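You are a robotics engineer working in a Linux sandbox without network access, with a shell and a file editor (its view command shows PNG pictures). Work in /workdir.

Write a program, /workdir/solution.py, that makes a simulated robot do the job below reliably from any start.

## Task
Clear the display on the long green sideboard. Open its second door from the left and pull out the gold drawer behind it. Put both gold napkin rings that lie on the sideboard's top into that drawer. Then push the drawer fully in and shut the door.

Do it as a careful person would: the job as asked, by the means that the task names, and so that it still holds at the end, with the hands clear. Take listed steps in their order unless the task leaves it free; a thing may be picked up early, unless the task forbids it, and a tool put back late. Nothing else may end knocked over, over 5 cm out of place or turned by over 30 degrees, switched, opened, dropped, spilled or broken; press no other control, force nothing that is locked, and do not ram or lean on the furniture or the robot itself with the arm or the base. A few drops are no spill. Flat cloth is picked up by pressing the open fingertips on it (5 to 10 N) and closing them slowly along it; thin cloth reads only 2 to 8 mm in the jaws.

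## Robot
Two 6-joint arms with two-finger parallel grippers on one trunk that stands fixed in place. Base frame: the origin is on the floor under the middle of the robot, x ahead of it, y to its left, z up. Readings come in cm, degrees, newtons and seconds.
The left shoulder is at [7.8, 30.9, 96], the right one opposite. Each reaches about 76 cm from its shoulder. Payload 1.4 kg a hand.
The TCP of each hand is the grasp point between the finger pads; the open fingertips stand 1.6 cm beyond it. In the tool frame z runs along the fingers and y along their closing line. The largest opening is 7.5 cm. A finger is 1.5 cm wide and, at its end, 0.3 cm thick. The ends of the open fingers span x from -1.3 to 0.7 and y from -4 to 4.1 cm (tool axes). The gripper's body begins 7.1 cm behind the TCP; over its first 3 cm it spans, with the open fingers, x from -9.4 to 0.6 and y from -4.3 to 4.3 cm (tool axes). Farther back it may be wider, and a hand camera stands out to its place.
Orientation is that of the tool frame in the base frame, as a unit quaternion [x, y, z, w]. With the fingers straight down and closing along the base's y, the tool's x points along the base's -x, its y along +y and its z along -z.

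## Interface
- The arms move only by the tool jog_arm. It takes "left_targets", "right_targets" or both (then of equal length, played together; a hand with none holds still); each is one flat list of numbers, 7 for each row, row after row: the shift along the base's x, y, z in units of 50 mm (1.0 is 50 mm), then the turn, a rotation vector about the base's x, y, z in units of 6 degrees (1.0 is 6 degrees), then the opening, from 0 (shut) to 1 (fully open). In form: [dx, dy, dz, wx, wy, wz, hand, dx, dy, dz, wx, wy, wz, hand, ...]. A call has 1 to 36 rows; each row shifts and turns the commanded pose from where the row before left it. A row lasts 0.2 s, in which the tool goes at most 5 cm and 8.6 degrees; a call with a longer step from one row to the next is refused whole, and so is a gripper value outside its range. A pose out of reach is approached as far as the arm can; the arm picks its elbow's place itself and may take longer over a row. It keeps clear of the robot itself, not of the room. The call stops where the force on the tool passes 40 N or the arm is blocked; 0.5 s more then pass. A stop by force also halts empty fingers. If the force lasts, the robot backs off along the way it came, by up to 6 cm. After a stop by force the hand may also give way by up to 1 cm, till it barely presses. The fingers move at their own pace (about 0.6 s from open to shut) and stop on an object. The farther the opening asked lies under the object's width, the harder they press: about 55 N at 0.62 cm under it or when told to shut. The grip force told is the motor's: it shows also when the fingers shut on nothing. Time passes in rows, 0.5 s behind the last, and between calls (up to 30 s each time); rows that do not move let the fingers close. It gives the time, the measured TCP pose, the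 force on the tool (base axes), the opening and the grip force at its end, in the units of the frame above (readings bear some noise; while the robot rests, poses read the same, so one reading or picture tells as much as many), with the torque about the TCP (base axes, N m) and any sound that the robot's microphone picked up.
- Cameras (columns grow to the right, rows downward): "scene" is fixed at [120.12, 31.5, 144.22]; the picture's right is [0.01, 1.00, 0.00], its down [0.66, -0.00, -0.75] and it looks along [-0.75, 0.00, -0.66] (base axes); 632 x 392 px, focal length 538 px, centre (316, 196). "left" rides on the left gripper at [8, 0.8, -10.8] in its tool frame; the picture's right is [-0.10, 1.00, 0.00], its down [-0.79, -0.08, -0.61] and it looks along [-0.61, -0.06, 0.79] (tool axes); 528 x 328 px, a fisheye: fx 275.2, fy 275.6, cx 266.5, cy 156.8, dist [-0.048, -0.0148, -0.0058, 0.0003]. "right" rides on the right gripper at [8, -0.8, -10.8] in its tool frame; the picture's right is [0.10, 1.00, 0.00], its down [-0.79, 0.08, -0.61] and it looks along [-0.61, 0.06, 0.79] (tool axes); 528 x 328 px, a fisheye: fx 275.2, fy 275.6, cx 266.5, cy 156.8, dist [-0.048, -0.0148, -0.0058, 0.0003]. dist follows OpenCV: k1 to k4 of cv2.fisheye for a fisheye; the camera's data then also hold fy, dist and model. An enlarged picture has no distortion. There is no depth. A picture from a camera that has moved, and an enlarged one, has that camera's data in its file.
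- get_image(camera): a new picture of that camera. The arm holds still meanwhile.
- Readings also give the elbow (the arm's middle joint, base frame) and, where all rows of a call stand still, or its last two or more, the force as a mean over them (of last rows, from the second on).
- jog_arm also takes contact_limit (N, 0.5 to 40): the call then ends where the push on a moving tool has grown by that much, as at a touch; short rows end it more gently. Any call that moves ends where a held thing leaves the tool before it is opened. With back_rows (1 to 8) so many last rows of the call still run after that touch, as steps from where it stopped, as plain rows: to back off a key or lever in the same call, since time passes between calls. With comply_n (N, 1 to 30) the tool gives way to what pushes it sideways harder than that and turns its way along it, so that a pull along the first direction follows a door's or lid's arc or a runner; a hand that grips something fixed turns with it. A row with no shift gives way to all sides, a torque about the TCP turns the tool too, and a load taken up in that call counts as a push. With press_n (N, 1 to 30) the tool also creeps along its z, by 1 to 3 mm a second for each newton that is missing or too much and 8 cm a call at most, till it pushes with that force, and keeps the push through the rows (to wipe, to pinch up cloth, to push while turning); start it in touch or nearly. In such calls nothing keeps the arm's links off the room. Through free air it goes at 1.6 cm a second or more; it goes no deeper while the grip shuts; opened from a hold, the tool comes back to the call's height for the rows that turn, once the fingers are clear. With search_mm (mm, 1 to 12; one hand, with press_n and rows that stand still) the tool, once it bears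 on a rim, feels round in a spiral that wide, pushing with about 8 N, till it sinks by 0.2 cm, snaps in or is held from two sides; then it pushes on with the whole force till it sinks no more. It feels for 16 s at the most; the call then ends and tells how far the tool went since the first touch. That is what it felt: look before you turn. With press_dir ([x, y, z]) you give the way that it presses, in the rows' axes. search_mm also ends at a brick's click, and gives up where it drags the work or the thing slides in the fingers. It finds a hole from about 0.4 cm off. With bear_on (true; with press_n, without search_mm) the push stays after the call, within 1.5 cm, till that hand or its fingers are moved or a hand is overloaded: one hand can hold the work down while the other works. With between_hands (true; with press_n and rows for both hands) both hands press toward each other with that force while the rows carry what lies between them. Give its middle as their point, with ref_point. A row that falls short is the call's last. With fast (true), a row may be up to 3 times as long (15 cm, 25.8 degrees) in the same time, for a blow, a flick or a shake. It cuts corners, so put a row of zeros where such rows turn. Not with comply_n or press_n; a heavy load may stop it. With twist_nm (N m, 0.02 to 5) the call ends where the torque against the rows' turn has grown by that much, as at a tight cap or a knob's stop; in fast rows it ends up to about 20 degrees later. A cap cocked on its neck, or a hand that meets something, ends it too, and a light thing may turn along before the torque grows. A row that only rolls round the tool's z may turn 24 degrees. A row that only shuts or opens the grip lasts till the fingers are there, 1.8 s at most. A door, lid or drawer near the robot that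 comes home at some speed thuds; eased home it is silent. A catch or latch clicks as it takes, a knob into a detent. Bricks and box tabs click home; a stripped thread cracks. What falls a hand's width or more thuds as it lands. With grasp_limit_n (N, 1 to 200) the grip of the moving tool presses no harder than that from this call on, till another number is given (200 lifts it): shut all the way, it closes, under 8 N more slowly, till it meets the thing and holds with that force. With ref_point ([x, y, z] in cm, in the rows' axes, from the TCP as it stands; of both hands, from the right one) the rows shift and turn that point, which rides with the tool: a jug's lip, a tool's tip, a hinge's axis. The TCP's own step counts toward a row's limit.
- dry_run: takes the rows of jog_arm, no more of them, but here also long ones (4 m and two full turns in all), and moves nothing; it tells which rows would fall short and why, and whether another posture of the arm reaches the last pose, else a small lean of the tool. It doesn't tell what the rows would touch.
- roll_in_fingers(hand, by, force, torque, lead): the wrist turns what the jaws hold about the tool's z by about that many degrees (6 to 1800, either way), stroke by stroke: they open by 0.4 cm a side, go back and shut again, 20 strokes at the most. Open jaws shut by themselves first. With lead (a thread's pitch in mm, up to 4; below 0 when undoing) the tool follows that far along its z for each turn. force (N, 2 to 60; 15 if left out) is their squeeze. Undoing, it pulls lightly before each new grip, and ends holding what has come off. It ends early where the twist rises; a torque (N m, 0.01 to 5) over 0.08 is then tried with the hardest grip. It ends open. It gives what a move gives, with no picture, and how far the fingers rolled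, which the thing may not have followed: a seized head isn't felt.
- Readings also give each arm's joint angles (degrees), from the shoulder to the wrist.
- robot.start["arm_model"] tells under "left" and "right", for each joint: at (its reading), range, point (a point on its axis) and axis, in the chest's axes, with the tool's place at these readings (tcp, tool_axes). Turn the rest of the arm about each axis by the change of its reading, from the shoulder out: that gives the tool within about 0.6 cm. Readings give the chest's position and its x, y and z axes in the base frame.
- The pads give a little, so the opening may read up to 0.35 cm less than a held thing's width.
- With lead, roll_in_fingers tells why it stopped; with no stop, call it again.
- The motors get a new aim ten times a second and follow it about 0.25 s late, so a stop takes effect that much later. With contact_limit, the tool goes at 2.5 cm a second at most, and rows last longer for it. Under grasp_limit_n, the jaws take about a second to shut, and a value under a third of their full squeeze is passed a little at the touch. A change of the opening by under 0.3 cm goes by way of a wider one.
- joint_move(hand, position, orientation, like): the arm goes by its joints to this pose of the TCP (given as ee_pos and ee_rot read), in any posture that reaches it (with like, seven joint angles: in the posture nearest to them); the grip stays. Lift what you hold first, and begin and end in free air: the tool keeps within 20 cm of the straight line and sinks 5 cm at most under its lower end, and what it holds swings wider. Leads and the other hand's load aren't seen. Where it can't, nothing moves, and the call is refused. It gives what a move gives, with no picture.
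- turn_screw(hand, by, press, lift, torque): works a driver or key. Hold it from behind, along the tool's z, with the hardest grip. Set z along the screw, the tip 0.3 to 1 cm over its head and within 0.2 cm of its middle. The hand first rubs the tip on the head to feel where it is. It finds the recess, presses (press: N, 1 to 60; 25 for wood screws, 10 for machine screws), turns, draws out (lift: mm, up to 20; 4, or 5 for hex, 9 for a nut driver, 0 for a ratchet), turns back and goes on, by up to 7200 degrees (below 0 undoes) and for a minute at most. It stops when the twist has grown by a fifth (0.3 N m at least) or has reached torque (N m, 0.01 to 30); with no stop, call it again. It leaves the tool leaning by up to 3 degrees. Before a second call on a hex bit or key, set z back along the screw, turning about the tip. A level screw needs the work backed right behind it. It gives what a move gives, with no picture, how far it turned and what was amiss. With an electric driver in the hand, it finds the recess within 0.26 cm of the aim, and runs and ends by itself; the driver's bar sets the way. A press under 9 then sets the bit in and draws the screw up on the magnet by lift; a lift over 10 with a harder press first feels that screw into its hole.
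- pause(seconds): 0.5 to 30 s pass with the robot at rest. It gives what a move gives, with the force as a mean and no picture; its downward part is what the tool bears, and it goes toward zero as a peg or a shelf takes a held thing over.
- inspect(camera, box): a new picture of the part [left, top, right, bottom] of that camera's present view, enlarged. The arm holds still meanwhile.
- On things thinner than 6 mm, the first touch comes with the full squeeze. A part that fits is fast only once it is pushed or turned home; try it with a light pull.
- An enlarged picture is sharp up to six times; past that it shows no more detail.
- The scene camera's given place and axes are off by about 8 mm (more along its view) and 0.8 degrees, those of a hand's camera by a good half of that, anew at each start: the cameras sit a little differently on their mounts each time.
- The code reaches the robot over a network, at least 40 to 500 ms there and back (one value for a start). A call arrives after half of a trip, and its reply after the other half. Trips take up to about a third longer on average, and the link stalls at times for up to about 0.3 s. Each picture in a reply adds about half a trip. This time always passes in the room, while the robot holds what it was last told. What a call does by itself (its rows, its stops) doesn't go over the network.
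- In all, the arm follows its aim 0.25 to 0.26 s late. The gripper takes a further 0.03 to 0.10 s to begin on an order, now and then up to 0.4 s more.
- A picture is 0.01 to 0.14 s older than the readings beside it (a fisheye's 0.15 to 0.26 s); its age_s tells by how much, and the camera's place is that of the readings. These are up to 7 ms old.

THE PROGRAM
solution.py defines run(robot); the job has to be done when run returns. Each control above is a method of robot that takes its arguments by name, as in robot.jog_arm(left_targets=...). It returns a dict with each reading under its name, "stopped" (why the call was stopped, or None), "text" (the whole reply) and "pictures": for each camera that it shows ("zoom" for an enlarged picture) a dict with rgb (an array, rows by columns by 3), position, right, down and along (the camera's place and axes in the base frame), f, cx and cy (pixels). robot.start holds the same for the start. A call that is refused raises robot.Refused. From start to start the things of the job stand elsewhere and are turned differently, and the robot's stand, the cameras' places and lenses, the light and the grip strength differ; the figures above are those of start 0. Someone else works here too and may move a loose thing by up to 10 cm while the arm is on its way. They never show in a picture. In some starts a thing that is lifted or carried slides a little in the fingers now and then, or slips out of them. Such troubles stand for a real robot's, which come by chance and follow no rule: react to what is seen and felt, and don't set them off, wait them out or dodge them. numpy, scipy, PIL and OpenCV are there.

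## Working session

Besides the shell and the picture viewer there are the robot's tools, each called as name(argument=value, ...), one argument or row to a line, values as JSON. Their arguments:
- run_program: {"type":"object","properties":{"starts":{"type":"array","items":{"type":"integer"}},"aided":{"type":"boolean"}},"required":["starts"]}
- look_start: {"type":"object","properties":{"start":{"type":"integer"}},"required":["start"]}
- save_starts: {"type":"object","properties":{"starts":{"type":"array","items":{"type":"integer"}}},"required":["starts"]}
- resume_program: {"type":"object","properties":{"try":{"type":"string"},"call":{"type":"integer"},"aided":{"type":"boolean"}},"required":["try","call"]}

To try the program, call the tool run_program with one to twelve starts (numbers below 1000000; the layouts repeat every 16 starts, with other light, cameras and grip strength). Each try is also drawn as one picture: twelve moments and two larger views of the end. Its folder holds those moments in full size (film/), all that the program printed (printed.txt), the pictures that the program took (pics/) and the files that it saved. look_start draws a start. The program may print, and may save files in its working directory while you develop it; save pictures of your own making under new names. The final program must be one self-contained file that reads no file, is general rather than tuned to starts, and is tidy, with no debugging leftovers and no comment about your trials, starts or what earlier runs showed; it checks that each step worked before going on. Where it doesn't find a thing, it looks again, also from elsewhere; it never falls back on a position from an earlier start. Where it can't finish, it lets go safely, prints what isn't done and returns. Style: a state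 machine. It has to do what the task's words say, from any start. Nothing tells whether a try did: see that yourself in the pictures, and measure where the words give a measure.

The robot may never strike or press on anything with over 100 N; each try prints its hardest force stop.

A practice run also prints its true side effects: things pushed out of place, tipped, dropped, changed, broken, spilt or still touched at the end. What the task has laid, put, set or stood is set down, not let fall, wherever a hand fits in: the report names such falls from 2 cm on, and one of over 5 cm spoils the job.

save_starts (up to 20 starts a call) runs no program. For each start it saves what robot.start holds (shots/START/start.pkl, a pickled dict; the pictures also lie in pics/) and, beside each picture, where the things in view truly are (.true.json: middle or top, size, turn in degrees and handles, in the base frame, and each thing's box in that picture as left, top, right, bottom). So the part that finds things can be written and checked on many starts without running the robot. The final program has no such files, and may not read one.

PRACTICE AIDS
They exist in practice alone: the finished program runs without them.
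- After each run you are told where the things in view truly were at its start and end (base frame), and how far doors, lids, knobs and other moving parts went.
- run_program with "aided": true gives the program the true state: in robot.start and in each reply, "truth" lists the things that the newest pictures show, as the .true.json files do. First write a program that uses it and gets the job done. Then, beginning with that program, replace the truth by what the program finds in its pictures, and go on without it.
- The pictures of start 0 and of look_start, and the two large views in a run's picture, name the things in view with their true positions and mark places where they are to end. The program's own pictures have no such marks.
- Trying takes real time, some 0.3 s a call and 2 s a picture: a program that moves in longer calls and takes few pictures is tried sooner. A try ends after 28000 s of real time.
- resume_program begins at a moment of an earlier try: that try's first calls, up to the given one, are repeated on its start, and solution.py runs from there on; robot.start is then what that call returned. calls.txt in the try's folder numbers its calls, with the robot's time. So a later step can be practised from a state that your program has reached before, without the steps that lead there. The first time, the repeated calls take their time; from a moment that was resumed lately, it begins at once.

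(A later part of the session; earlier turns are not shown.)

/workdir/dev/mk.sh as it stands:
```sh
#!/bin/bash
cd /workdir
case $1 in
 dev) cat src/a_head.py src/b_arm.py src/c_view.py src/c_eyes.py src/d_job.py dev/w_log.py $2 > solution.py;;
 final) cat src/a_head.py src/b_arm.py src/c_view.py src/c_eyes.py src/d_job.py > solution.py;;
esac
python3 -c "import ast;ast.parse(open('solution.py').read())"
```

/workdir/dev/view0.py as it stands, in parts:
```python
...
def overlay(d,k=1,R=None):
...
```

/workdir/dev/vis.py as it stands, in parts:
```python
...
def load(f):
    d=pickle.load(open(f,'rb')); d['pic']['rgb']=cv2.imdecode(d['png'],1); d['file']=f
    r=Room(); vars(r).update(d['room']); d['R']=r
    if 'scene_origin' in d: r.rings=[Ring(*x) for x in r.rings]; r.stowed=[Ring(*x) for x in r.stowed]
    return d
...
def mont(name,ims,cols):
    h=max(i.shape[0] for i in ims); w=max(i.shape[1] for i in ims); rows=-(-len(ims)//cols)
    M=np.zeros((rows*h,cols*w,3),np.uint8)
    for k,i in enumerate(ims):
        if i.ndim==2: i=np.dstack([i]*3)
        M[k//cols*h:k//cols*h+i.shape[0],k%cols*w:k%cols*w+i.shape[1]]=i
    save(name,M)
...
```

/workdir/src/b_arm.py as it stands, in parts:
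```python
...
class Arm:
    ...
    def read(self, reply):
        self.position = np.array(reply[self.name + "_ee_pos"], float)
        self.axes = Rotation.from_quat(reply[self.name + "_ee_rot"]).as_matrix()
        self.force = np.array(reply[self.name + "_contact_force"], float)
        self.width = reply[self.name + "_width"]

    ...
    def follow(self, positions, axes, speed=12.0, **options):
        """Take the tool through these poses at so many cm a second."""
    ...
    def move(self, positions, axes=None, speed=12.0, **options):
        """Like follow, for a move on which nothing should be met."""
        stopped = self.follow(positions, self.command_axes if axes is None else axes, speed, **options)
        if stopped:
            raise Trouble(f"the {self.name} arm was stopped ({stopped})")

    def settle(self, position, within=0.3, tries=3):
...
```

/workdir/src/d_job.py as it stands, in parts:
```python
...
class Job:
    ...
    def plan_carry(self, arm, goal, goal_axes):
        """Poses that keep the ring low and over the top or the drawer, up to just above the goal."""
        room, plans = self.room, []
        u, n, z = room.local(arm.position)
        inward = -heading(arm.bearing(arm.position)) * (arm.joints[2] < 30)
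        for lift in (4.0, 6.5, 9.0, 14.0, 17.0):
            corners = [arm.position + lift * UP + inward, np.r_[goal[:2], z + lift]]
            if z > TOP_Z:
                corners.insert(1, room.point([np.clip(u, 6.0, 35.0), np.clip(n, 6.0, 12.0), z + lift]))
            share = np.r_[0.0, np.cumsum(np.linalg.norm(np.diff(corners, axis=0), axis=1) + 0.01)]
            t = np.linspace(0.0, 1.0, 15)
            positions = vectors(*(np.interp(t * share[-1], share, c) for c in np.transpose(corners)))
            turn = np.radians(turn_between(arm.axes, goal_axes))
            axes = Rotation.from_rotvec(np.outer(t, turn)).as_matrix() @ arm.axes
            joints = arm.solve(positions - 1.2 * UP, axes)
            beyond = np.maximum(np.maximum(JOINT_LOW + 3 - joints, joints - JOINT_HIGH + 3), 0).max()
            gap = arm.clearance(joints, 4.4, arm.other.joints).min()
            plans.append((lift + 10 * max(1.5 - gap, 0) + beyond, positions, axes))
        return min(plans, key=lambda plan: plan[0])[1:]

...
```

```bash
cd /workdir && python3 - <<'EOF'
s=open('src/b_arm.py').read()
s=s.replace('''        stopped = self.follow(positions, self.command_axes if axes is None else axes, speed, **options)
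        if stopped:
''','''        stopped = self.follow(positions, self.command_axes if axes is None else axes, speed, **options)
        nearly = np.linalg.norm(self.position - np.reshape(positions, (-1, 3))[-1]) < 2.5
        if stopped and not (stopped == "fell short" and nearly):
''')
open('src/b_arm.py','w').write(s)
s=open('src/d_job.py').read()
s=s.replace("np.clip(n, 6.0, 12.0)","np.clip(n, 6.0, 9.0)")
open('src/d_job.py','w').write(s)
EOF
dev/mk.sh dev
```

```text
(no output)
```

run_program(
  starts=[17,26],
  aided=true,
)

```text
start 17: the program ran to its end; ended at 277 s after 129 calls; force stops 0; side effects: none; picture: runs/010_start17/film.png
truly, at the start (base frame, cm): second sideboard door middle [62.9, 31.4, 48.4], turned to 0.0 degrees (shut 0.0, open 100.0); napkin ring middle [67.1, 40.8, 77.2], turned -19.0 degrees; napkin ring middle [55.8, 57.9, 77.2], turned -105.0 degrees
truly, at the end (base frame, cm): second sideboard door middle [62.9, 31.4, 48.4], turned to -0.0 degrees (shut 0.0, open 100.0)
truly, parts that move: second sideboard door turns from 0 (shut) to 100 (open) degrees: 0 at the start, 0 to 87.7 on the way, -0 at the end; first sideboard door turns from 0 (shut) to 108 (open) degrees: 0 at the start, 0 to 0 on the way, 0 at the end; coaster drawer slides from 0 (shut) to 280 (open) mm: 0 at the start, 0 to 237.6 on the way, -0 at the end; napkin drawer slides from 0 (shut) to 280 (open) mm: 0 at the start, 0 to 0 on the way, 0 at the end; left lamp price tag turns from -2 (shut) to 150 (open) degrees: -0 at the start, -0 to -0 on the way, -0 at the end
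The job is done.

start 26: the program ran to its end; ended at 47 s after 42 calls; force stops 0; side effects: none; picture: runs/010_start26/film.png
truly, at the start (base frame, cm): second sideboard door middle [66.7, -2.3, 48.4], turned to 0.0 degrees (shut 0.0, open 100.0); napkin ring middle [73.6, 2.0, 77.2], turned 128.0 degrees; napkin ring middle [78.8, 27.2, 77.2], turned -45.0 degrees
truly, at the end (base frame, cm): second sideboard door middle [66.7, -2.3, 48.4], turned to 0.0 degrees (shut 0.0, open 100.0); napkin ring middle [73.6, 2.0, 77.2], turned 128.0 degrees; napkin ring middle [78.8, 27.2, 77.2], turned -45.0 degrees
truly, parts that move: second sideboard door turns from 0 (shut) to 100 (open) degrees: 0 at the start, 0 to 0 on the way, 0 at the end; first sideboard door turns from 0 (shut) to 108 (open) degrees: 0 at the start, 0 to 0 on the way, 0 at the end; left lamp price tag turns from -2 (shut) to 150 (open) degrees: -0 at the start, -0 to -0 on the way, -0 at the end
pull_door_ajar: the door's pull is not seen
pull_door_ajar: the door's pull is not seen
pull_door_ajar: the door's pull is not seen
pull_door_ajar: the door's pull is not seen
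pull_door_ajar: the door's pull is not seen
Not done: open the door; pull out the drawer; put both rings into the drawer; push the drawer in; shut the door
```

```bash
cd /workdir && cut -c1-210 runs/010_start26/log.txt | head -22; ls runs/010_start26 | head -12; python3 - <<'EOF'
exec(open('/workdir/dev/vis.py').read()); exec(open('/workdir/dev/view0.py').read())
fs=sorted(glob.glob('/workdir/runs/010_start26/v*'))
ims=[]
for f in fs[:4]:
    d=load(f); im=overlay(d) if d['R'].origin is not None else d['pic']['rgb']; ims.append(cv2.resize(im,(528,328)))
mont('/workdir/v/a.png',ims,2)
EOF
```

```text
== find_sideboard #0
 -- find_front #2 True (([64.63, 18.62,  0.  ]), (270.0))
  #3 4s r n=8 [ 64.4 -47.6  97. ] lag [0.1 0.  0. ] F [2. 1. 2.] w 7.5 t2 e101 
  #4 6s l n=5 [-14.7 -39.7  97. ] lag [0.  0.1 0.1] F [0. 2. 3.] w 7.5 t2 e102 
 -- survey #6 [[(([-7.4, 14.8, 77.2]), 'flat'), (([18.3,  9.5, 77.2]), 'flat')], []] orn [([-10.,  23.])] co [] TRUE [([16.6,  9. , 77.2]), ([-8.6, 14.2, 77.2])]
   end find_sideboard cpu 0.7 door 0.0 drawer 0.0 true [0.0]
== pull_door_ajar #6
  #7 10s l n=12 [-0.2 -6.7 81. ] lag [-0.2 -0.4  0.2] F [-3. -7.  1.] w 6.0 t37 e75 
 -- measure_pulls #9 [ 0.17  1.05 -0.  ] (([64.63, 18.62,  0.  ]), (270.0))
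  #10 13s l n=6 [ 0.2 -3.3 76.8] lag [ 0.2 -0.3  0.4] F [-0. -7.  1.] w 6.0 t37 e64 
  #11 14s l n=1 [-0.  -3.1 76.4] lag [ 0.1 -0.3  0.4] F [-1. -6.  2.] w 6.0 t37 e63 
 -- measure_pulls #13 raised (([64.8 , 19.66,  0.  ]), (270.0))
   end pull_door_ajar cpu 0.7 door 0.0 drawer 0.0 true [0.0]
!! pull_door_ajar: the door's pull is not seen
  #14 18s l n=7 [ 0.1 -7.1 81.6] lag [ 0.1  0.2 -0.4] F [ 1.  4. -1.] w 6.0 t37 e76 
== check_door_open #14
  #15 19s l n=4 [-1.6 -8.8 94.4] lag [0.2 0.1 0.3] F [1. 3. 2.] w 7.5 t21 e32 
 -- door_angle #17 0.10426947468871058 [0.0]
   end check_door_open cpu 0.1 door 0.1 drawer 0.0 true [0.0]
== pull_door_ajar #17
  #18 22s l n=4 [ 0.  -6.5 80.1] lag [-0.  -0.1 -0.7] F [ 3. 10. -2.] w 6.0 t36 e74 
 -- measure_pulls #20 raised (([64.8 , 19.66,  0.  ]), (270.0))
calls.txt
film
film.png
log.txt
pics
printed.txt
solution.py
v002_find_sideboard.pkl
v006_find_sideboard.pkl
v009_pull_door_ajar.pkl
v013_pull_door_ajar.pkl
v017_check_door_open.pkl
```

View /workdir/v/a.png

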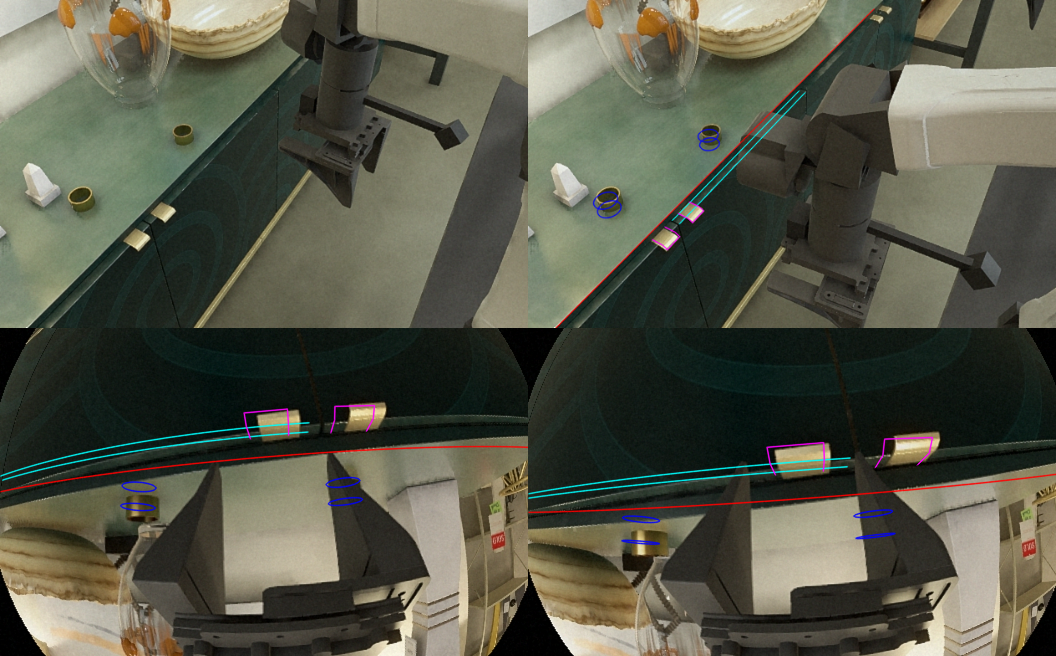

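```bash
cd /workdir && wc -l src/*.py dev/*.py && cat src/a_head.py src/c_view.py
```

```text
   218 src/a_head.py
   263 src/b_arm.py
   223 src/c_eyes.py
   158 src/c_view.py
   530 src/d_job.py
    29 dev/c_truth.py
     6 dev/crop.py
    22 dev/e1.py
    29 dev/e2.py
    22 dev/e3.py
    19 dev/e4.py
    58 dev/fake.py
    71 dev/lib0.py
    16 dev/m1.py
    20 dev/m2.py
    12 dev/m3.py
     1 dev/model.py
     9 dev/mont.py
    23 dev/reach.py
    13 dev/t1.py
    11 dev/t9.py
    20 dev/t_cal.py
    17 dev/t_front.py
    17 dev/t_hand.py
    32 dev/t_obel.py
    31 dev/t_top.py
    34 dev/view0.py
    25 dev/vis.py
    61 dev/w_log.py
  1990 total
"""Put the two napkin rings into the drawer behind the sideboard's second door, and shut both.

Lengths are in cm and angles in degrees. The sideboard's frame (u, n, z) has its origin on the
floor under the second door's pull, u along the front toward that door's hinge and n into the
sideboard. The frame, the door's angle, the knob and the loose things are found in pictures;
only the build of the furniture and of the robot is given here.
"""
from collections import Counter, namedtuple
from contextlib import contextmanager, suppress

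import cv2
import numpy as np
from scipy import ndimage
from scipy.spatial.transform import Rotation

UP = np.array([0.0, 0.0, 1.0])

# The sideboard, in its own frame.
TOP_Z, TOP_EDGE_N = 76.0, 3.1
DOOR_TOP_Z, DOOR_FRONT_N, DOOR_BACK_N, DOOR_END_U = 73.9, 1.25, 3.05, -3.55
HINGE = np.array([46.8, 2.0, 0.0])
PULL, PULL_WIDTH, PULL_SPACING = np.array([0.0, 1.3, 74.0]), 3.5, 7.6
KNOB, KNOB_RADIUS = np.array([20.65, 5.1, 66.8]), 0.9
DRAWER_U, DRAWER_FRONT_N, DRAWER_FLOOR_Z, DRAWER_RIM_Z = (-1.9, 43.3), 6.55, 64.0, 70.1
RING_RADIUS, RING_HEIGHT, RING_COUNT = 2.2, 2.5, 2

# The arms. Joints: heading, shoulder, elbow (0 is straight), wrist pitch, wrist bend, roll.
SHOULDER_Z, SHOULDER_OUT, UPPER_ARM, FOREARM, WRIST_LINK = 96.0, 2.0, 26.4, 25.23, 7.39
ELBOW_OFFSET = 13.77
WRIST_TO_TCP = np.array([4.4, 0.0, 16.64])
JOINT_LOW = np.array([-148.0, -88.0, 0.0, -88.0, -88.0, -118.0])
JOINT_HIGH = np.array([148.0, 118.0, 161.0, 88.0, 88.0, 118.0])
FULL_OPENING = 7.5
CAMERA, CLEAR_SIGHT = np.array([8.0, 0.0, -10.8]), np.array([-0.31, 0.0, 0.95])    # tool frame

Ring = namedtuple("Ring", "centre axis")


class Trouble(Exception):
    """A step did not work out; the state machine decides whether to try it again."""


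# ---------------------------------------------------------------- geometry

def unit(v):
    return v / np.linalg.norm(v, axis=-1, keepdims=True)


def dot(a, b):
    return (a * b).sum(-1)


def vectors(*parts):
    return np.stack(np.broadcast_arrays(*parts), -1).astype(float)


def heading(yaw):
    return vectors(np.cos(np.radians(yaw)), np.sin(np.radians(yaw)), 0.0)


def turned(v, yaw):
    """The vector v turned about the vertical."""
    v = np.asarray(v, float)
    return v[..., :1] * heading(yaw) + v[..., 1:2] * heading(np.add(yaw, 90.0)) + v[..., 2:] * UP


def aim(yaw, tilt):
    """Tool axes with level jaws and the fingers leaning from straight down toward yaw."""
    tilt = np.radians(tilt)
    x = turned(vectors(-np.cos(tilt), 0.0, -np.sin(tilt)), yaw)
    z = turned(vectors(np.sin(tilt), 0.0, -np.cos(tilt)), yaw)
    return np.stack([x, np.cross(z, x), z], -1)


def grid(*axes):
    """Every combination of the given values, as one flat array for each axis."""
    return [a.ravel().astype(float) for a in np.meshgrid(*axes, indexing="ij")]


@contextmanager
def supposing(thing, **values):
    """Give some attributes other values while a move is planned."""
    before = {name: getattr(thing, name) for name in values}
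    vars(thing).update(values)
    try:
        yield
    finally:
        vars(thing).update(before)


def turn_between(start, end):
    return np.degrees(Rotation.from_matrix(end @ start.T).as_rotvec())


def half_height(axis):
    """How far a ring with this axis reaches below its centre."""
    rise = np.minimum(np.abs(axis[..., 2]), 1.0)
    return RING_HEIGHT / 2 * rise + RING_RADIUS * np.sqrt(1 - rise ** 2)


def gap_between(a, b):
    return np.linalg.norm((a - b)[..., :2], axis=-1)


class Room:
    """What is known of the furniture and the things on it."""

    def __init__(self):
        self.origin, self.yaw = None, 0.0
        self.door, self.drawer = 0.0, 0.0
        self.knob = KNOB.copy()
        self.rings, self.stowed = [], []             # still to be picked up; set down in the drawer
        self.ornaments, self.coasters = [], []       # all of them in the base frame

    def point(self, local):
        return self.origin + turned(local, self.yaw)

    def local(self, point):
        return turned(point - self.origin, -self.yaw)

    def shift(self, by):
        """Put right a first estimate of the origin, and of what was seen along with it."""
        self.origin = self.origin + by
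        self.rings = [Ring(centre + by, axis) for centre, axis in self.rings]
        self.ornaments = [centre + by for centre in self.ornaments]

    def on_door(self, local, angle):
        """Where a point of the shut door goes when the door stands at this angle."""
        return self.point(HINGE + turned(np.asarray(local, float) - HINGE, angle))

    def knob_at(self, drawn):
        return self.point(self.knob - vectors(0.0, drawn, 0.0))

    def drawer_middle(self):
        return self.point([np.mean(DRAWER_U), (DRAWER_FRONT_N - self.drawer + TOP_EDGE_N) / 2, DRAWER_FLOOR_Z + 1])

    def floor_under(self, point):
        return TOP_Z if point[2] > DRAWER_RIM_Z + 2 and self.local(point)[1] > TOP_EDGE_N - 1 else DRAWER_FLOOR_Z

    def on_floor(self, ring):
        """The ring at the height at which it must truly lie."""
        return Ring(np.r_[ring.centre[:2], self.floor_under(ring.centre) + half_height(ring.axis)], ring.axis)

    def in_sight(self, eye, point):
        """Whether nothing but loose things stands between the eye and the point."""
        line = point[..., None, :] + np.arange(1.5, 22.0, 0.7)[:, None] * unit(eye - point)[..., None, :]
        fixed = [s for s in self.solids() if s[0] not in ("ring", "coaster", "ornament", "knob", "pull")]
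        return distances(line, fixed).min((-1, -2)) > 0

    def solids(self):
        """Upright rounded boxes: (name, x, y, yaw, half sizes in x and y, rounding, bottom, top)."""
        found = [("robot", 6, 0, 0, 12, 42, 0, 78, 86), ("robot", -1, 0, 0, 0, 0, 3.5, 86, 200),
                 ("robot", 6, 0, 0, 0, 0, 8, 0, 78)]
        if self.origin is None:
            return found

        def box(name, u, n, z, rounding=0.0, angle=0.0):
            x, y, _ = self.on_door([np.mean(u), np.mean(n), 0.0], angle)
            found.append((name, x, y, self.yaw + angle, np.ptp(u) / 2, np.ptp(n) / 2, rounding, *z))

        front, face = (DOOR_FRONT_N, DOOR_BACK_N), DRAWER_FRONT_N - self.drawer
        walls = (DRAWER_FLOOR_Z - 0.6, DRAWER_RIM_Z)
        box("top", (-56, 152), (TOP_EDGE_N, 50), (72, TOP_Z))
        box("carcass", (-56, 152), (DRAWER_FRONT_N + 1, 50), (0, 72))
        box("other doors", (-56, DOOR_END_U), front, (22, DOOR_TOP_Z))
        box("other doors", (48, 152), front, (22, DOOR_TOP_Z))
        box("other pull", -PULL_SPACING + np.array([-0.5, 0.5]) * PULL_WIDTH, (-0.5, 2), (73.3, 74.1))
        box("door", (DOOR_END_U, 47.8), front, (22, DOOR_TOP_Z), angle=self.door)
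        box("pull", np.array([-0.5, 0.5]) * PULL_WIDTH, (-0.5, 2), (73.3, 74.1), angle=self.door)
        box("drawer", DRAWER_U, (face, face + 1), walls)
        box("drawer", (DRAWER_U[0], DRAWER_U[0] + 1), (face, 9), walls)
        box("drawer", (DRAWER_U[1] - 1, DRAWER_U[1]), (face, 9), walls)
        box("drawer floor", DRAWER_U, (face, 9), (walls[0], DRAWER_FLOOR_Z))
        box("knob", [self.knob[0]], (face - 1, face), self.knob[2] + np.array([-1, 1]), KNOB_RADIUS)
        box("lamp", (-32, -19), (20.5, 33), (TOP_Z, 160))
        box("lamp", [-25.5], [27], (130, 160), 19)
        box("vase", [25], [30], (TOP_Z, 120), 12.5)
        box("bowl", (50, 85), [27], (TOP_Z + 6, 90), 17)
        box("bowl", (54, 81), [27], (TOP_Z, 90), 14)
        for (x, y, z), axis in self.rings + self.stowed:
            found.append(("ring", x, y, 0, 0, 0, RING_RADIUS, z - half_height(axis), z + half_height(axis)))
        for x, y, _ in self.coasters:
            found.append(("coaster", x, y, 0, 0, 0, 4.8, DRAWER_FLOOR_Z, DRAWER_FLOOR_Z + 0.8))
        for x, y, _ in self.ornaments:
            found.append(("ornament", x, y, self.yaw, 2.3, 2.3, 0.3, TOP_Z, TOP_Z + 2.5))
            found.append(("ornament", x, y, 0, 0, 0, 2.3, TOP_Z, TOP_Z + 9))
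        return found


def distances(points, solids):
    """The signed distance from each point to each solid."""
    x, y, yaw, half_x, half_y, rounding, bottom, top = np.array([s[1:] for s in solids], np.float32).T
    points = points.astype(np.float32)
    dx, dy, z = points[..., :1] - x, points[..., 1:2] - y, points[..., 2:]
    cos, sin = np.cos(np.radians(yaw)), np.sin(np.radians(yaw))

    def combine(a, b):
        outside = np.sqrt(np.maximum(a, 0) ** 2 + np.maximum(b, 0) ** 2)
        return outside + np.minimum(np.maximum(a, b), 0)

    level = combine(np.abs(dx * cos + dy * sin) - half_x, np.abs(dy * cos - dx * sin) - half_y)
    return combine(level - rounding, np.maximum(bottom - z, z - top))


def finger_spheres(opening, spacing=1.18):
    """Spheres (x, y, z, radius) in the tool frame that fill both fingers."""
    z = np.arange(1.3, -7.0, -spacing)
    radius = np.interp(z, [-7.0, 1.3], [1.4, 0.3])
    back = np.interp(z, [-7.0, -5.6, -4.2, 1.3], [-9.4, -7.6, -5.6, -1.3])
    return np.concatenate([vectors(x, side * (opening / 2 + radius), z, radius)
                           for side in (-1, 1) for x in (0.7 - radius, back + radius)])


def hand_spheres(opening, side):
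    body = [(x, y, -8.8, 2.0) for x in (-1.4, -7.4) for y in (-2.6, 2.6)]
    motors = [(-4.4, 0.0, -12.0, 3.2), (-4.4, 0.0, -16.6, 3.5)]
    camera = [(8.8, 0.8 * side, -11.8, 1.8), (5.6, 0.8 * side, -12.0, 0.9), (2.4, 0.8 * side, -12.0, 0.9)]
    return np.concatenate([finger_spheres(opening), body, motors, camera])


# ---------------------------------------------------------------- pictures

class View:
    """A picture with its camera's data, and the features that things are told apart by."""

    def __init__(self, picture, shift=0.0):
        self.position = np.array(picture["position"], float) + shift
        self.axes = np.array([picture[key] for key in ("right", "down", "along")], float).T
        self.focal = np.array([picture["f"], picture.get("fy", picture["f"])])
        self.centre = np.array([picture["cx"], picture["cy"]])
        self.lens = picture["dist"] if picture.get("model") == "fisheye" else None
        logs = cv2.GaussianBlur(np.log(np.asarray(picture["rgb"], np.float32) + 8), (0, 0), 0.8)
        red, green, blue = np.moveaxis(logs, -1, 0)
        self.light = (red + green) / 2
        self.gold = self.light - blue
        self.pale = (red + blue) / 2 - green + 0.1 * self.light

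    def project(self, points):
        x, y, z = np.moveaxis((points - self.position) @ self.axes, -1, 0)
        off = np.hypot(x, y) + 1e-9
        angle = np.minimum(np.arctan2(off, z), 1.45)
        if self.lens is None:
            radius = np.tan(angle)
        else:
            radius = np.where(angle < 1.0, angle * np.polyval([*self.lens[::-1], 1.0], angle ** 2), 9.0)
        return self.centre + self.focal * vectors(x, y) * (radius / off)[..., None]

    def frame(self, point):
        """Rows: two directions across the line of sight to the point, and that line."""
        sight = unit(point - self.position)
        across = unit(np.cross(self.axes[:, 1], sight))
        return np.stack([across, np.cross(sight, across), sight], -2)

    def at_height(self, point, z):
        """The point slid along its line of sight to this height."""
        return self.position + (point - self.position) * (z - self.position[2]) / (point[2] - self.position[2])

    def sample(self, image, points):
        return pixel_values(image, self.project(points))

    def blobs(self, image, centres, radius, least, most=6):
        """The centres at which a thing of this radius stands out in the image, strongest first."""
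        around = circle(radius, 12)[:, :2] @ self.frame(centres)[:, :2]
        core, middle, outside = (self.sample(image, centres[:, None] + size * around) for size in (0.25, 0.55, 1.5))
        contrast = np.nan_to_num((core + middle).mean(1) / 2 - np.sort(outside, 1)[:, 7])
        found = []
        while len(found) < most and contrast.max() > least:
            found.append(centres[contrast.argmax()])
            apart = np.linalg.norm((centres - found[-1]) @ self.frame(found[-1])[:2].T, axis=1)
            contrast[apart < 1.3 * radius] = 0.0
        return found

    def outline(self, shape, count=48):
        """Points along the silhouette of a convex shape, and its outward normals in the picture."""
        pixels = self.project(shape)
        hull = cv2.convexHull(pixels.astype(np.float32), returnPoints=False)[:, 0]
        loop = np.r_[hull, hull[0]]
        sides = np.diff(pixels[loop], axis=0) + 1e-9
        length = np.r_[0.0, np.cumsum(np.linalg.norm(sides, axis=1))]
        at = (np.arange(count) + 0.5) / count * length[-1]
        points = vectors(*(np.interp(at, length, shape[loop, k]) for k in range(3)))
        return points, unit(sides[np.searchsorted(length, at) - 1])[:, ::-1] * [1, -1]

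    def fit(self, image, shapes, reach, contrast, depth=0.15):
        """The shift that lays the shapes' outlines on a fall of the image's value, and how well (0 to 1).

        It is sought within reach across the line of sight, and within that share of the range along it.
        """
        shift = np.zeros(3)
        steps = vectors(*grid(np.linspace(-1, 1, 9), np.linspace(-1, 1, 9), np.linspace(-1, 1, 5 if depth else 1)))
        for level in range(5):
            points, normals = map(np.concatenate, zip(*(self.outline(shape + shift) for shape in shapes)))
            middle = points.mean(0)
            distance = np.linalg.norm(middle - self.position)
            span = np.array([reach, reach, depth * distance]) * np.array([0.45, 0.45, 0.55]) ** level
            shifts = (steps * span) @ self.frame(middle)
            pixels = self.project(points + shifts[:, None])
            gap = normals * max(1.5, self.focal[0] / distance * max(span[0] / 4, 0.1))
            fall = np.nan_to_num(pixel_values(image, pixels - gap) - pixel_values(image, pixels + gap))
            scores = np.tanh(fall / contrast).mean(1)
            shift += shifts[scores.argmax()]
        return shift, scores.max()


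def pixel_values(image, pixels):
    return ndimage.map_coordinates(image, [pixels[..., 1], pixels[..., 0]], order=1, cval=np.nan)


def circle(radius, count=24):
    return radius * heading(np.arange(count) * 360.0 / count)


def patch(reach, step):
    side = np.arange(-reach, reach + step / 2, step)
    return vectors(*grid(side, side), 0.0)


def pull_shape(u):
    profile = [(3.05, 74.1), (0.8, 74.1), (0.0, 73.9), (-0.45, 73.5), (-0.45, 73.3), (3.05, 73.9)]
    return np.array([(u + side * PULL_WIDTH / 2, n, z) for side in (-1, 1) for n, z in profile])


def ring_shape(axis):
    across = Rotation.align_vectors([axis], [UP])[0].apply(circle(RING_RADIUS))
    return np.concatenate([across + end * RING_HEIGHT * axis for end in (-0.5, 0.5)])


def ball_shape(radius):
    return np.concatenate([circle(radius * np.cos(a)) + radius * np.sin(a) * UP for a in np.linspace(-1.45, 1.45, 12)])


def obelisk_shape():
    return np.array([(x * half, y * half, z) for z, half in ((0.0, 2.2), (1.0, 2.2), (7.8, 0.8), (9.0, 0.05))
                     for x in (-1, 1) for y in (-1, 1)])


def pull_pairs(view):
    """Where two bright pulls seem to stand side by side on dark doors, as (origin, yaw)."""
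    cell = 0.5
    x, y = np.meshgrid(np.arange(-20, 105, cell), np.arange(-115, 115, cell), indexing="ij")
    places = vectors(x, y, DOOR_TOP_Z)
    light, gold = (cv2.GaussianBlur(view.sample(image, places), (5, 5), 1.0) for image in (view.light, view.gold))
    spots = np.argwhere(light - ndimage.minimum_filter(np.nan_to_num(light, nan=9.0), 13) > 0.7)
    spots = spots[gold[tuple(spots.T)] > np.nanmedian(gold)]
    pulls = [(0.0, 1.3, 0), (-PULL_SPACING, 1.3, 0)]
    doors = [(u, n, 0) for u in (4.0, -PULL_SPACING / 2, -PULL_SPACING - 4) for n in (1.0, -2.0)]
    doors += [(0.0, -2.5, 0), (-PULL_SPACING, -2.5, 0)]
    tops = [(u, 10.0, 0) for u in (-15, -4, 8)]
    yaws = np.arange(0.0, 360.0, 7.5)
    strength = np.zeros((len(yaws), len(spots)))
    for k, yaw in enumerate(yaws):
        cells = spots[:, None] + turned(np.array(pulls + doors + tops) - pulls[0], yaw)[:, :2] / cell
        values = np.nan_to_num(pixel_values(light.T, cells), nan=np.nanmedian(light))
        dark = values[:, 2:10].max(1)
        strength[k] = np.minimum(values[:, :2].min(1) - dark, 2 * (np.median(values[:, 10:], 1) - dark))
    found = []
    while len(found) < 3 and len(spots) and strength.max() > 0.3:
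        k, best = np.unravel_index(strength.argmax(), strength.shape)
        origin = places[tuple(spots[best])] * [1, 1, 0] - turned(pulls[0], yaws[k])
        found.append((origin, yaws[k]))
        strength[:, np.linalg.norm(spots - spots[best], axis=1) * cell < 12] = 0.0
    return found


def fit_edge(view, origin, yaw, sweep):
    """The heading of the top's front edge, sought within sweep of yaw, and how well it shows (0 to 1)."""
    u, offset, spread = np.arange(-50.0, 100.0, 1.5), 0.0, 2.0
    for _ in range(4):
        turns, offsets = grid(np.linspace(-sweep, sweep, 17), np.linspace(-spread, spread, 13))
        top, front = (view.sample(view.light, origin + turned(
            vectors(u, TOP_EDGE_N + offset + offsets[:, None] + side * max(spread / 3, 0.4), TOP_Z),
            yaw + turns[:, None])) for side in (1, -1))
        scores = np.nan_to_num(np.tanh((top - front) / 0.6)).sum(1)
        best = scores.argmax()
        yaw, offset, sweep, spread = yaw + turns[best], offset + offsets[best], sweep / 3, spread / 2.5
    return yaw, scores[best] / max(np.isfinite(top[best]).sum(), 20)
```

```bash
cd /workdir && cat src/c_eyes.py
```

```text
class Eyes:
    """Takes pictures and finds the things of the job in them."""

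    def __init__(self, robot, room, arms):
        self.robot, self.room, self.arms = robot, room, arms
        self.scene_origin = None

    # taking pictures

    def view(self, camera):
        """A new picture. The scene camera is put right by where it saw the sideboard's origin."""
        self.robot.pause(seconds=0.5)
        picture = self.robot.get_image(camera=camera)["pictures"][camera]
        known = camera == "scene" and self.scene_origin is not None
        return View(picture, self.room.origin - self.scene_origin if known else 0.0)

    def look_at(self, point, facing=None):
        """Bring a hand's camera over the point, if it can be done looking the way that facing gives."""
        swing, tilt, distance = grid(np.arange(-75, 76, 15), np.arange(0, 51, 10), [24, 29, 35])
        plans = []
        for arm in self.arms:
            yaw = arm.bearing(point) + swing
            axes = aim(yaw, tilt)
            eye = point - distance[:, None] * (axes @ CLEAR_SIGHT)
            position = eye - axes @ CAMERA
            cost = np.where(self.room.in_sight(eye, point), arm.strain(position, axes, FULL_OPENING), np.inf)
            cost += (tilt / 15) ** 2 + ((distance - 29) / 6) ** 2 + 6 * arm.parked
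            cost += np.linalg.norm(arm.solve(position, axes) - arm.joints, axis=1) / 40
            if facing is not None:
                cost += 5 * (1 - np.cos(np.radians(yaw - facing)))
            plans.append((cost.min(), arm, position[cost.argmin()], axes[cost.argmin()]))
        cost, arm, position, axes = min(plans, key=lambda plan: plan[0])
        if not np.isfinite(cost):
            raise Trouble("no camera can be brought to look there")
        arm.travel(position, axes, FULL_OPENING)
        return self.view(arm.name)

    def looks_at(self, points, facing=None):
        for point in points:
            try:
                yield self.look_at(point, facing)
            except Trouble:
                continue

    def viewpoints(self):
        """Pictures of the top and the drawer from ever more places, the handiest first."""
        room = self.room
        for arm in self.arms:
            if not arm.parked:
                yield self.view(arm.name)
        yield self.view("scene")
        for arm in self.arms:
            arm.park()
        yield self.view("scene")
        middle, along = room.drawer_middle(), heading(room.yaw)
        yield from self.looks_at([middle, *room.point([(u, 13.0, TOP_Z + 1) for u in (12, -10, 32)]),
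                                  middle - 15 * along, middle + 15 * along,
                                  *room.point([(u, 26.0, TOP_Z + 1) for u in (0, -15)])], room.yaw + 90)

    # the furniture

    def fit_pull(self, view, origin, yaw, u=0.0):
        """Where the origin would have to be for a pull to lie as it is seen, and how well it shows."""
        shift, score = view.fit(view.light, [origin + turned(pull_shape(u), yaw)], 1.2, 0.5, 0.0)
        middle = turned(PULL + [u, 0, 0], yaw)
        return view.at_height(origin + middle + shift, PULL[2]) - middle, score

    def find_front(self, camera):
        """Find the sideboard by the edge of its top and its leftmost pair of pulls."""
        view, fronts = self.view(camera), []
        for origin, yaw in pull_pairs(view):
            yaw, edge = fit_edge(view, origin, yaw, 12.0)
            (origin, second), (again, first) = (self.fit_pull(view, origin, yaw, u) for u in (0.0, -PULL_SPACING))
            near = min(gap_between(arm.foot, origin) for arm in self.arms) < 85
            if near and edge > 0.35 and min(first, second) > 0.65 and gap_between(origin, again) < 1.5:
                fronts.append((dot(origin, heading(yaw)), (origin + again) / 2, yaw))
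        if fronts:
            _, self.room.origin, self.room.yaw = min(fronts, key=lambda front: front[0])
            self.scene_origin = self.room.origin if camera == "scene" else None
        return bool(fronts)

    def measure_pulls(self, arm):
        """How far the pulls lie, to this hand, from where they were thought to be."""
        room, view = self.room, self.view(arm.name)
        shapes = [room.on_door(pull_shape(0.0), room.door), room.point(pull_shape(-PULL_SPACING))]
        pull = room.on_door(PULL, room.door)
        fits = []
        for seed in view.blobs(view.light, pull + patch(7.0, 0.4) @ view.frame(pull), 1.6, 0.2):
            shift, score = view.fit(view.light, [shape + seed - pull for shape in shapes], 1.0, 0.8, 0.18)
            fits.append((score, shift + seed - pull))
        score, shift = max(fits, key=lambda fit: fit[0], default=(0.0, None))
        if score < 0.6:
            raise Trouble("the door's pull is not seen")
        return shift

    def door_angle(self, view):
        """The door's angle by its pull, against the first door's pull where that shows; None if not seen."""
        room = self.room
        origin, yaw = room.origin, room.yaw
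        first = room.point(PULL - [PULL_SPACING, 0, 0])
        for seed in view.blobs(view.light, first + patch(3.2, 0.4), 1.7, 0.3, most=1):
            seen, score = self.fit_pull(view, origin + seed - first, yaw, -PULL_SPACING)
            seen_yaw, edge = fit_edge(view, seen, yaw, 6.0)
            if score > 0.7 and edge > 0.35:
                origin, yaw = seen + turned([-PULL_SPACING, 0, 0], yaw) + turned([PULL_SPACING, 0, 0], seen_yaw), seen_yaw
        with supposing(room, origin=origin, yaw=yaw):
            def angle_of(point):
                u, n, _ = room.local(point) - HINGE
                return np.degrees(np.arctan2(-n, -u) - np.arctan2(HINGE[1] - PULL[1], HINGE[0]))

            angles, outward = grid(np.arange(-2.0, 103.0, 0.5), np.arange(-3.0, 3.1, 0.5))
            fits = []
            for seed in view.blobs(view.light, room.on_door(PULL + vectors(outward, 0, 0), angles), 1.7, 0.08):
                facing = yaw + angle_of(seed)
                seen, score = self.fit_pull(view, seed - turned(PULL, facing), facing)
                pull = seen + turned(PULL, facing)
                if score > 0.5:
                    fits.append((score, angle_of(pull)))
        return max(fits)[1] if fits else None

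    def measure_door(self):
        """The door's angle, looked for first where the door is thought to be."""
        room = self.room
        guesses = [room.door] + sorted([5.0, 25.0, 45.0, 65.0, 85.0], key=lambda angle: abs(angle - room.door))
        for view in self.looks_at(room.on_door(PULL, np.array(guesses))):
            angle = self.door_angle(view)
            if angle is not None:
                return angle
        raise Trouble("the door is not seen")

    def measure_knob(self, arm):
        """Where the drawer's knob is to this hand, in the sideboard's frame."""
        view, knob = self.view(arm.name), self.room.knob_at(self.room.drawer)
        fits = []
        places = knob + patch(4.0, 0.25) @ view.frame(knob)
        for seed in view.blobs(view.gold + 0.5 * view.light, places, KNOB_RADIUS, 0.02, most=4):
            shift, score = view.fit(view.gold, [seed + ball_shape(KNOB_RADIUS)], 0.5, 0.2)
            fits.append((score, seed + shift))
        score, knob = max(fits, key=lambda fit: fit[0], default=(0.0, None))
        if score < 0.4:
            raise Trouble("the drawer's knob is not seen")
        return self.room.local(knob)

    # loose things

    def top_places(self, height):
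        room = self.room
        places = room.point(vectors(*grid(np.arange(-35, 50, 0.8), np.arange(TOP_EDGE_N, 40, 0.8)), TOP_Z + height))
        return places[distances(places, [s for s in room.solids() if s[0] in ("lamp", "bowl")]).min(1) > 1]

    def drawer_places(self, height):
        u, n = grid(np.arange(*DRAWER_U, 0.8), np.arange(DRAWER_FRONT_N - self.room.drawer + 1, 14, 0.8))
        return self.room.point(vectors(u, n, DRAWER_FLOOR_Z + height))

    def fit_ring(self, view, seed):
        """The ring at this place, flat or, where a hand's camera shows so, on its side; with its score."""
        close = view.lens is not None
        shift, score = view.fit(view.gold, [seed + ring_shape(UP)], 1.0, 0.3, 0.15 * close)
        best = score, Ring(seed + shift, UP)
        if close and 0.35 < score:
            yaw = 90.0
            for turns in (np.arange(-90, 90, 30), (-10, 0, 10)):
                fits = [(*view.fit(view.gold, [seed + shift + ring_shape(heading(yaw + turn))], 0.6, 0.3), yaw + turn)
                        for turn in turns]
                more, lying, yaw = max(fits, key=lambda fit: fit[1])
            if lying > score + 0.03:
                best = lying, Ring(seed + shift + more, heading(yaw))
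        return best

    def rings_at(self, view, seeds, floor):
        """The rings that are seen at these places on a floor, as they lie to the camera."""
        rings = []
        for score, ring in sorted((self.fit_ring(view, seed) for seed in seeds[:4]), key=lambda fit: -fit[0]):
            height = floor + half_height(ring.axis)
            if view.lens is None:
                ring = Ring(view.at_height(ring.centre, height), UP)
            if score > 0.55 and abs(ring.centre[2] - height) < 3.5 and all(
                    gap_between(ring.centre, other.centre) > 2.4 for other in rings):
                rings.append(ring)
        return rings

    def rings_among(self, view, places):
        seeds = view.blobs(view.gold, places, RING_RADIUS, 0.12, most=8)
        seeds = [seed for seed in seeds if self.room.in_sight(view.position, seed + UP)]
        return self.rings_at(view, seeds, places[0, 2] - RING_HEIGHT / 2)

    def measure_ring(self, arm, ring):
        """The ring as it lies to this hand, or None if it is no longer there."""
        room, view = self.room, self.view(arm.name)
        seeds = view.blobs(view.gold, ring.centre + patch(3.5, 0.35) @ view.frame(ring.centre), RING_RADIUS, 0.1, most=2)
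        near = [seen for seen in self.rings_at(view, seeds, room.floor_under(ring.centre))
                if gap_between(seen.centre, ring.centre) < 4.0]
        self.note_ornament(view)
        return min(near, key=lambda seen: gap_between(seen.centre, ring.centre), default=None)

    def note_ornament(self, view):
        room, fits = self.room, []
        for seed in view.blobs(view.pale, self.top_places(2.5), 2.6, 0.02, most=5):
            shape = seed - 2.5 * UP + turned(obelisk_shape(), room.yaw)
            shift, score = view.fit(view.pale, [shape], 1.5, 0.06, 0.0)
            if score > 0.65 and room.in_sight(view.position, seed):
                fits.append((score, view.at_height(seed + shift, seed[2])))
        if fits:
            room.ornaments = [max(fits, key=lambda fit: fit[0])[1]]

    def note_coasters(self, view):
        room = self.room
        for seed in view.blobs(view.pale, self.drawer_places(0.8), 4.0, 0.03, most=3):
            shift, score = view.fit(view.light, [seed + circle(4.6)], 1.5, 0.4, 0.0)
            if score > 0.5 and room.in_sight(view.position, seed):
                seed = view.at_height(seed + shift, seed[2])
                room.coasters = [other for other in room.coasters if gap_between(other, seed) > 7] + [seed]

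    def survey(self, view):
        """The rings that the view shows on the top and in the drawer; notes the other loose things too."""
        self.note_ornament(view)
        on_top = self.rings_among(view, self.top_places(RING_HEIGHT / 2))
        if self.room.drawer < 10:
            return on_top, []
        self.note_coasters(view)
        return on_top, self.rings_among(view, self.drawer_places(RING_HEIGHT / 2))
```

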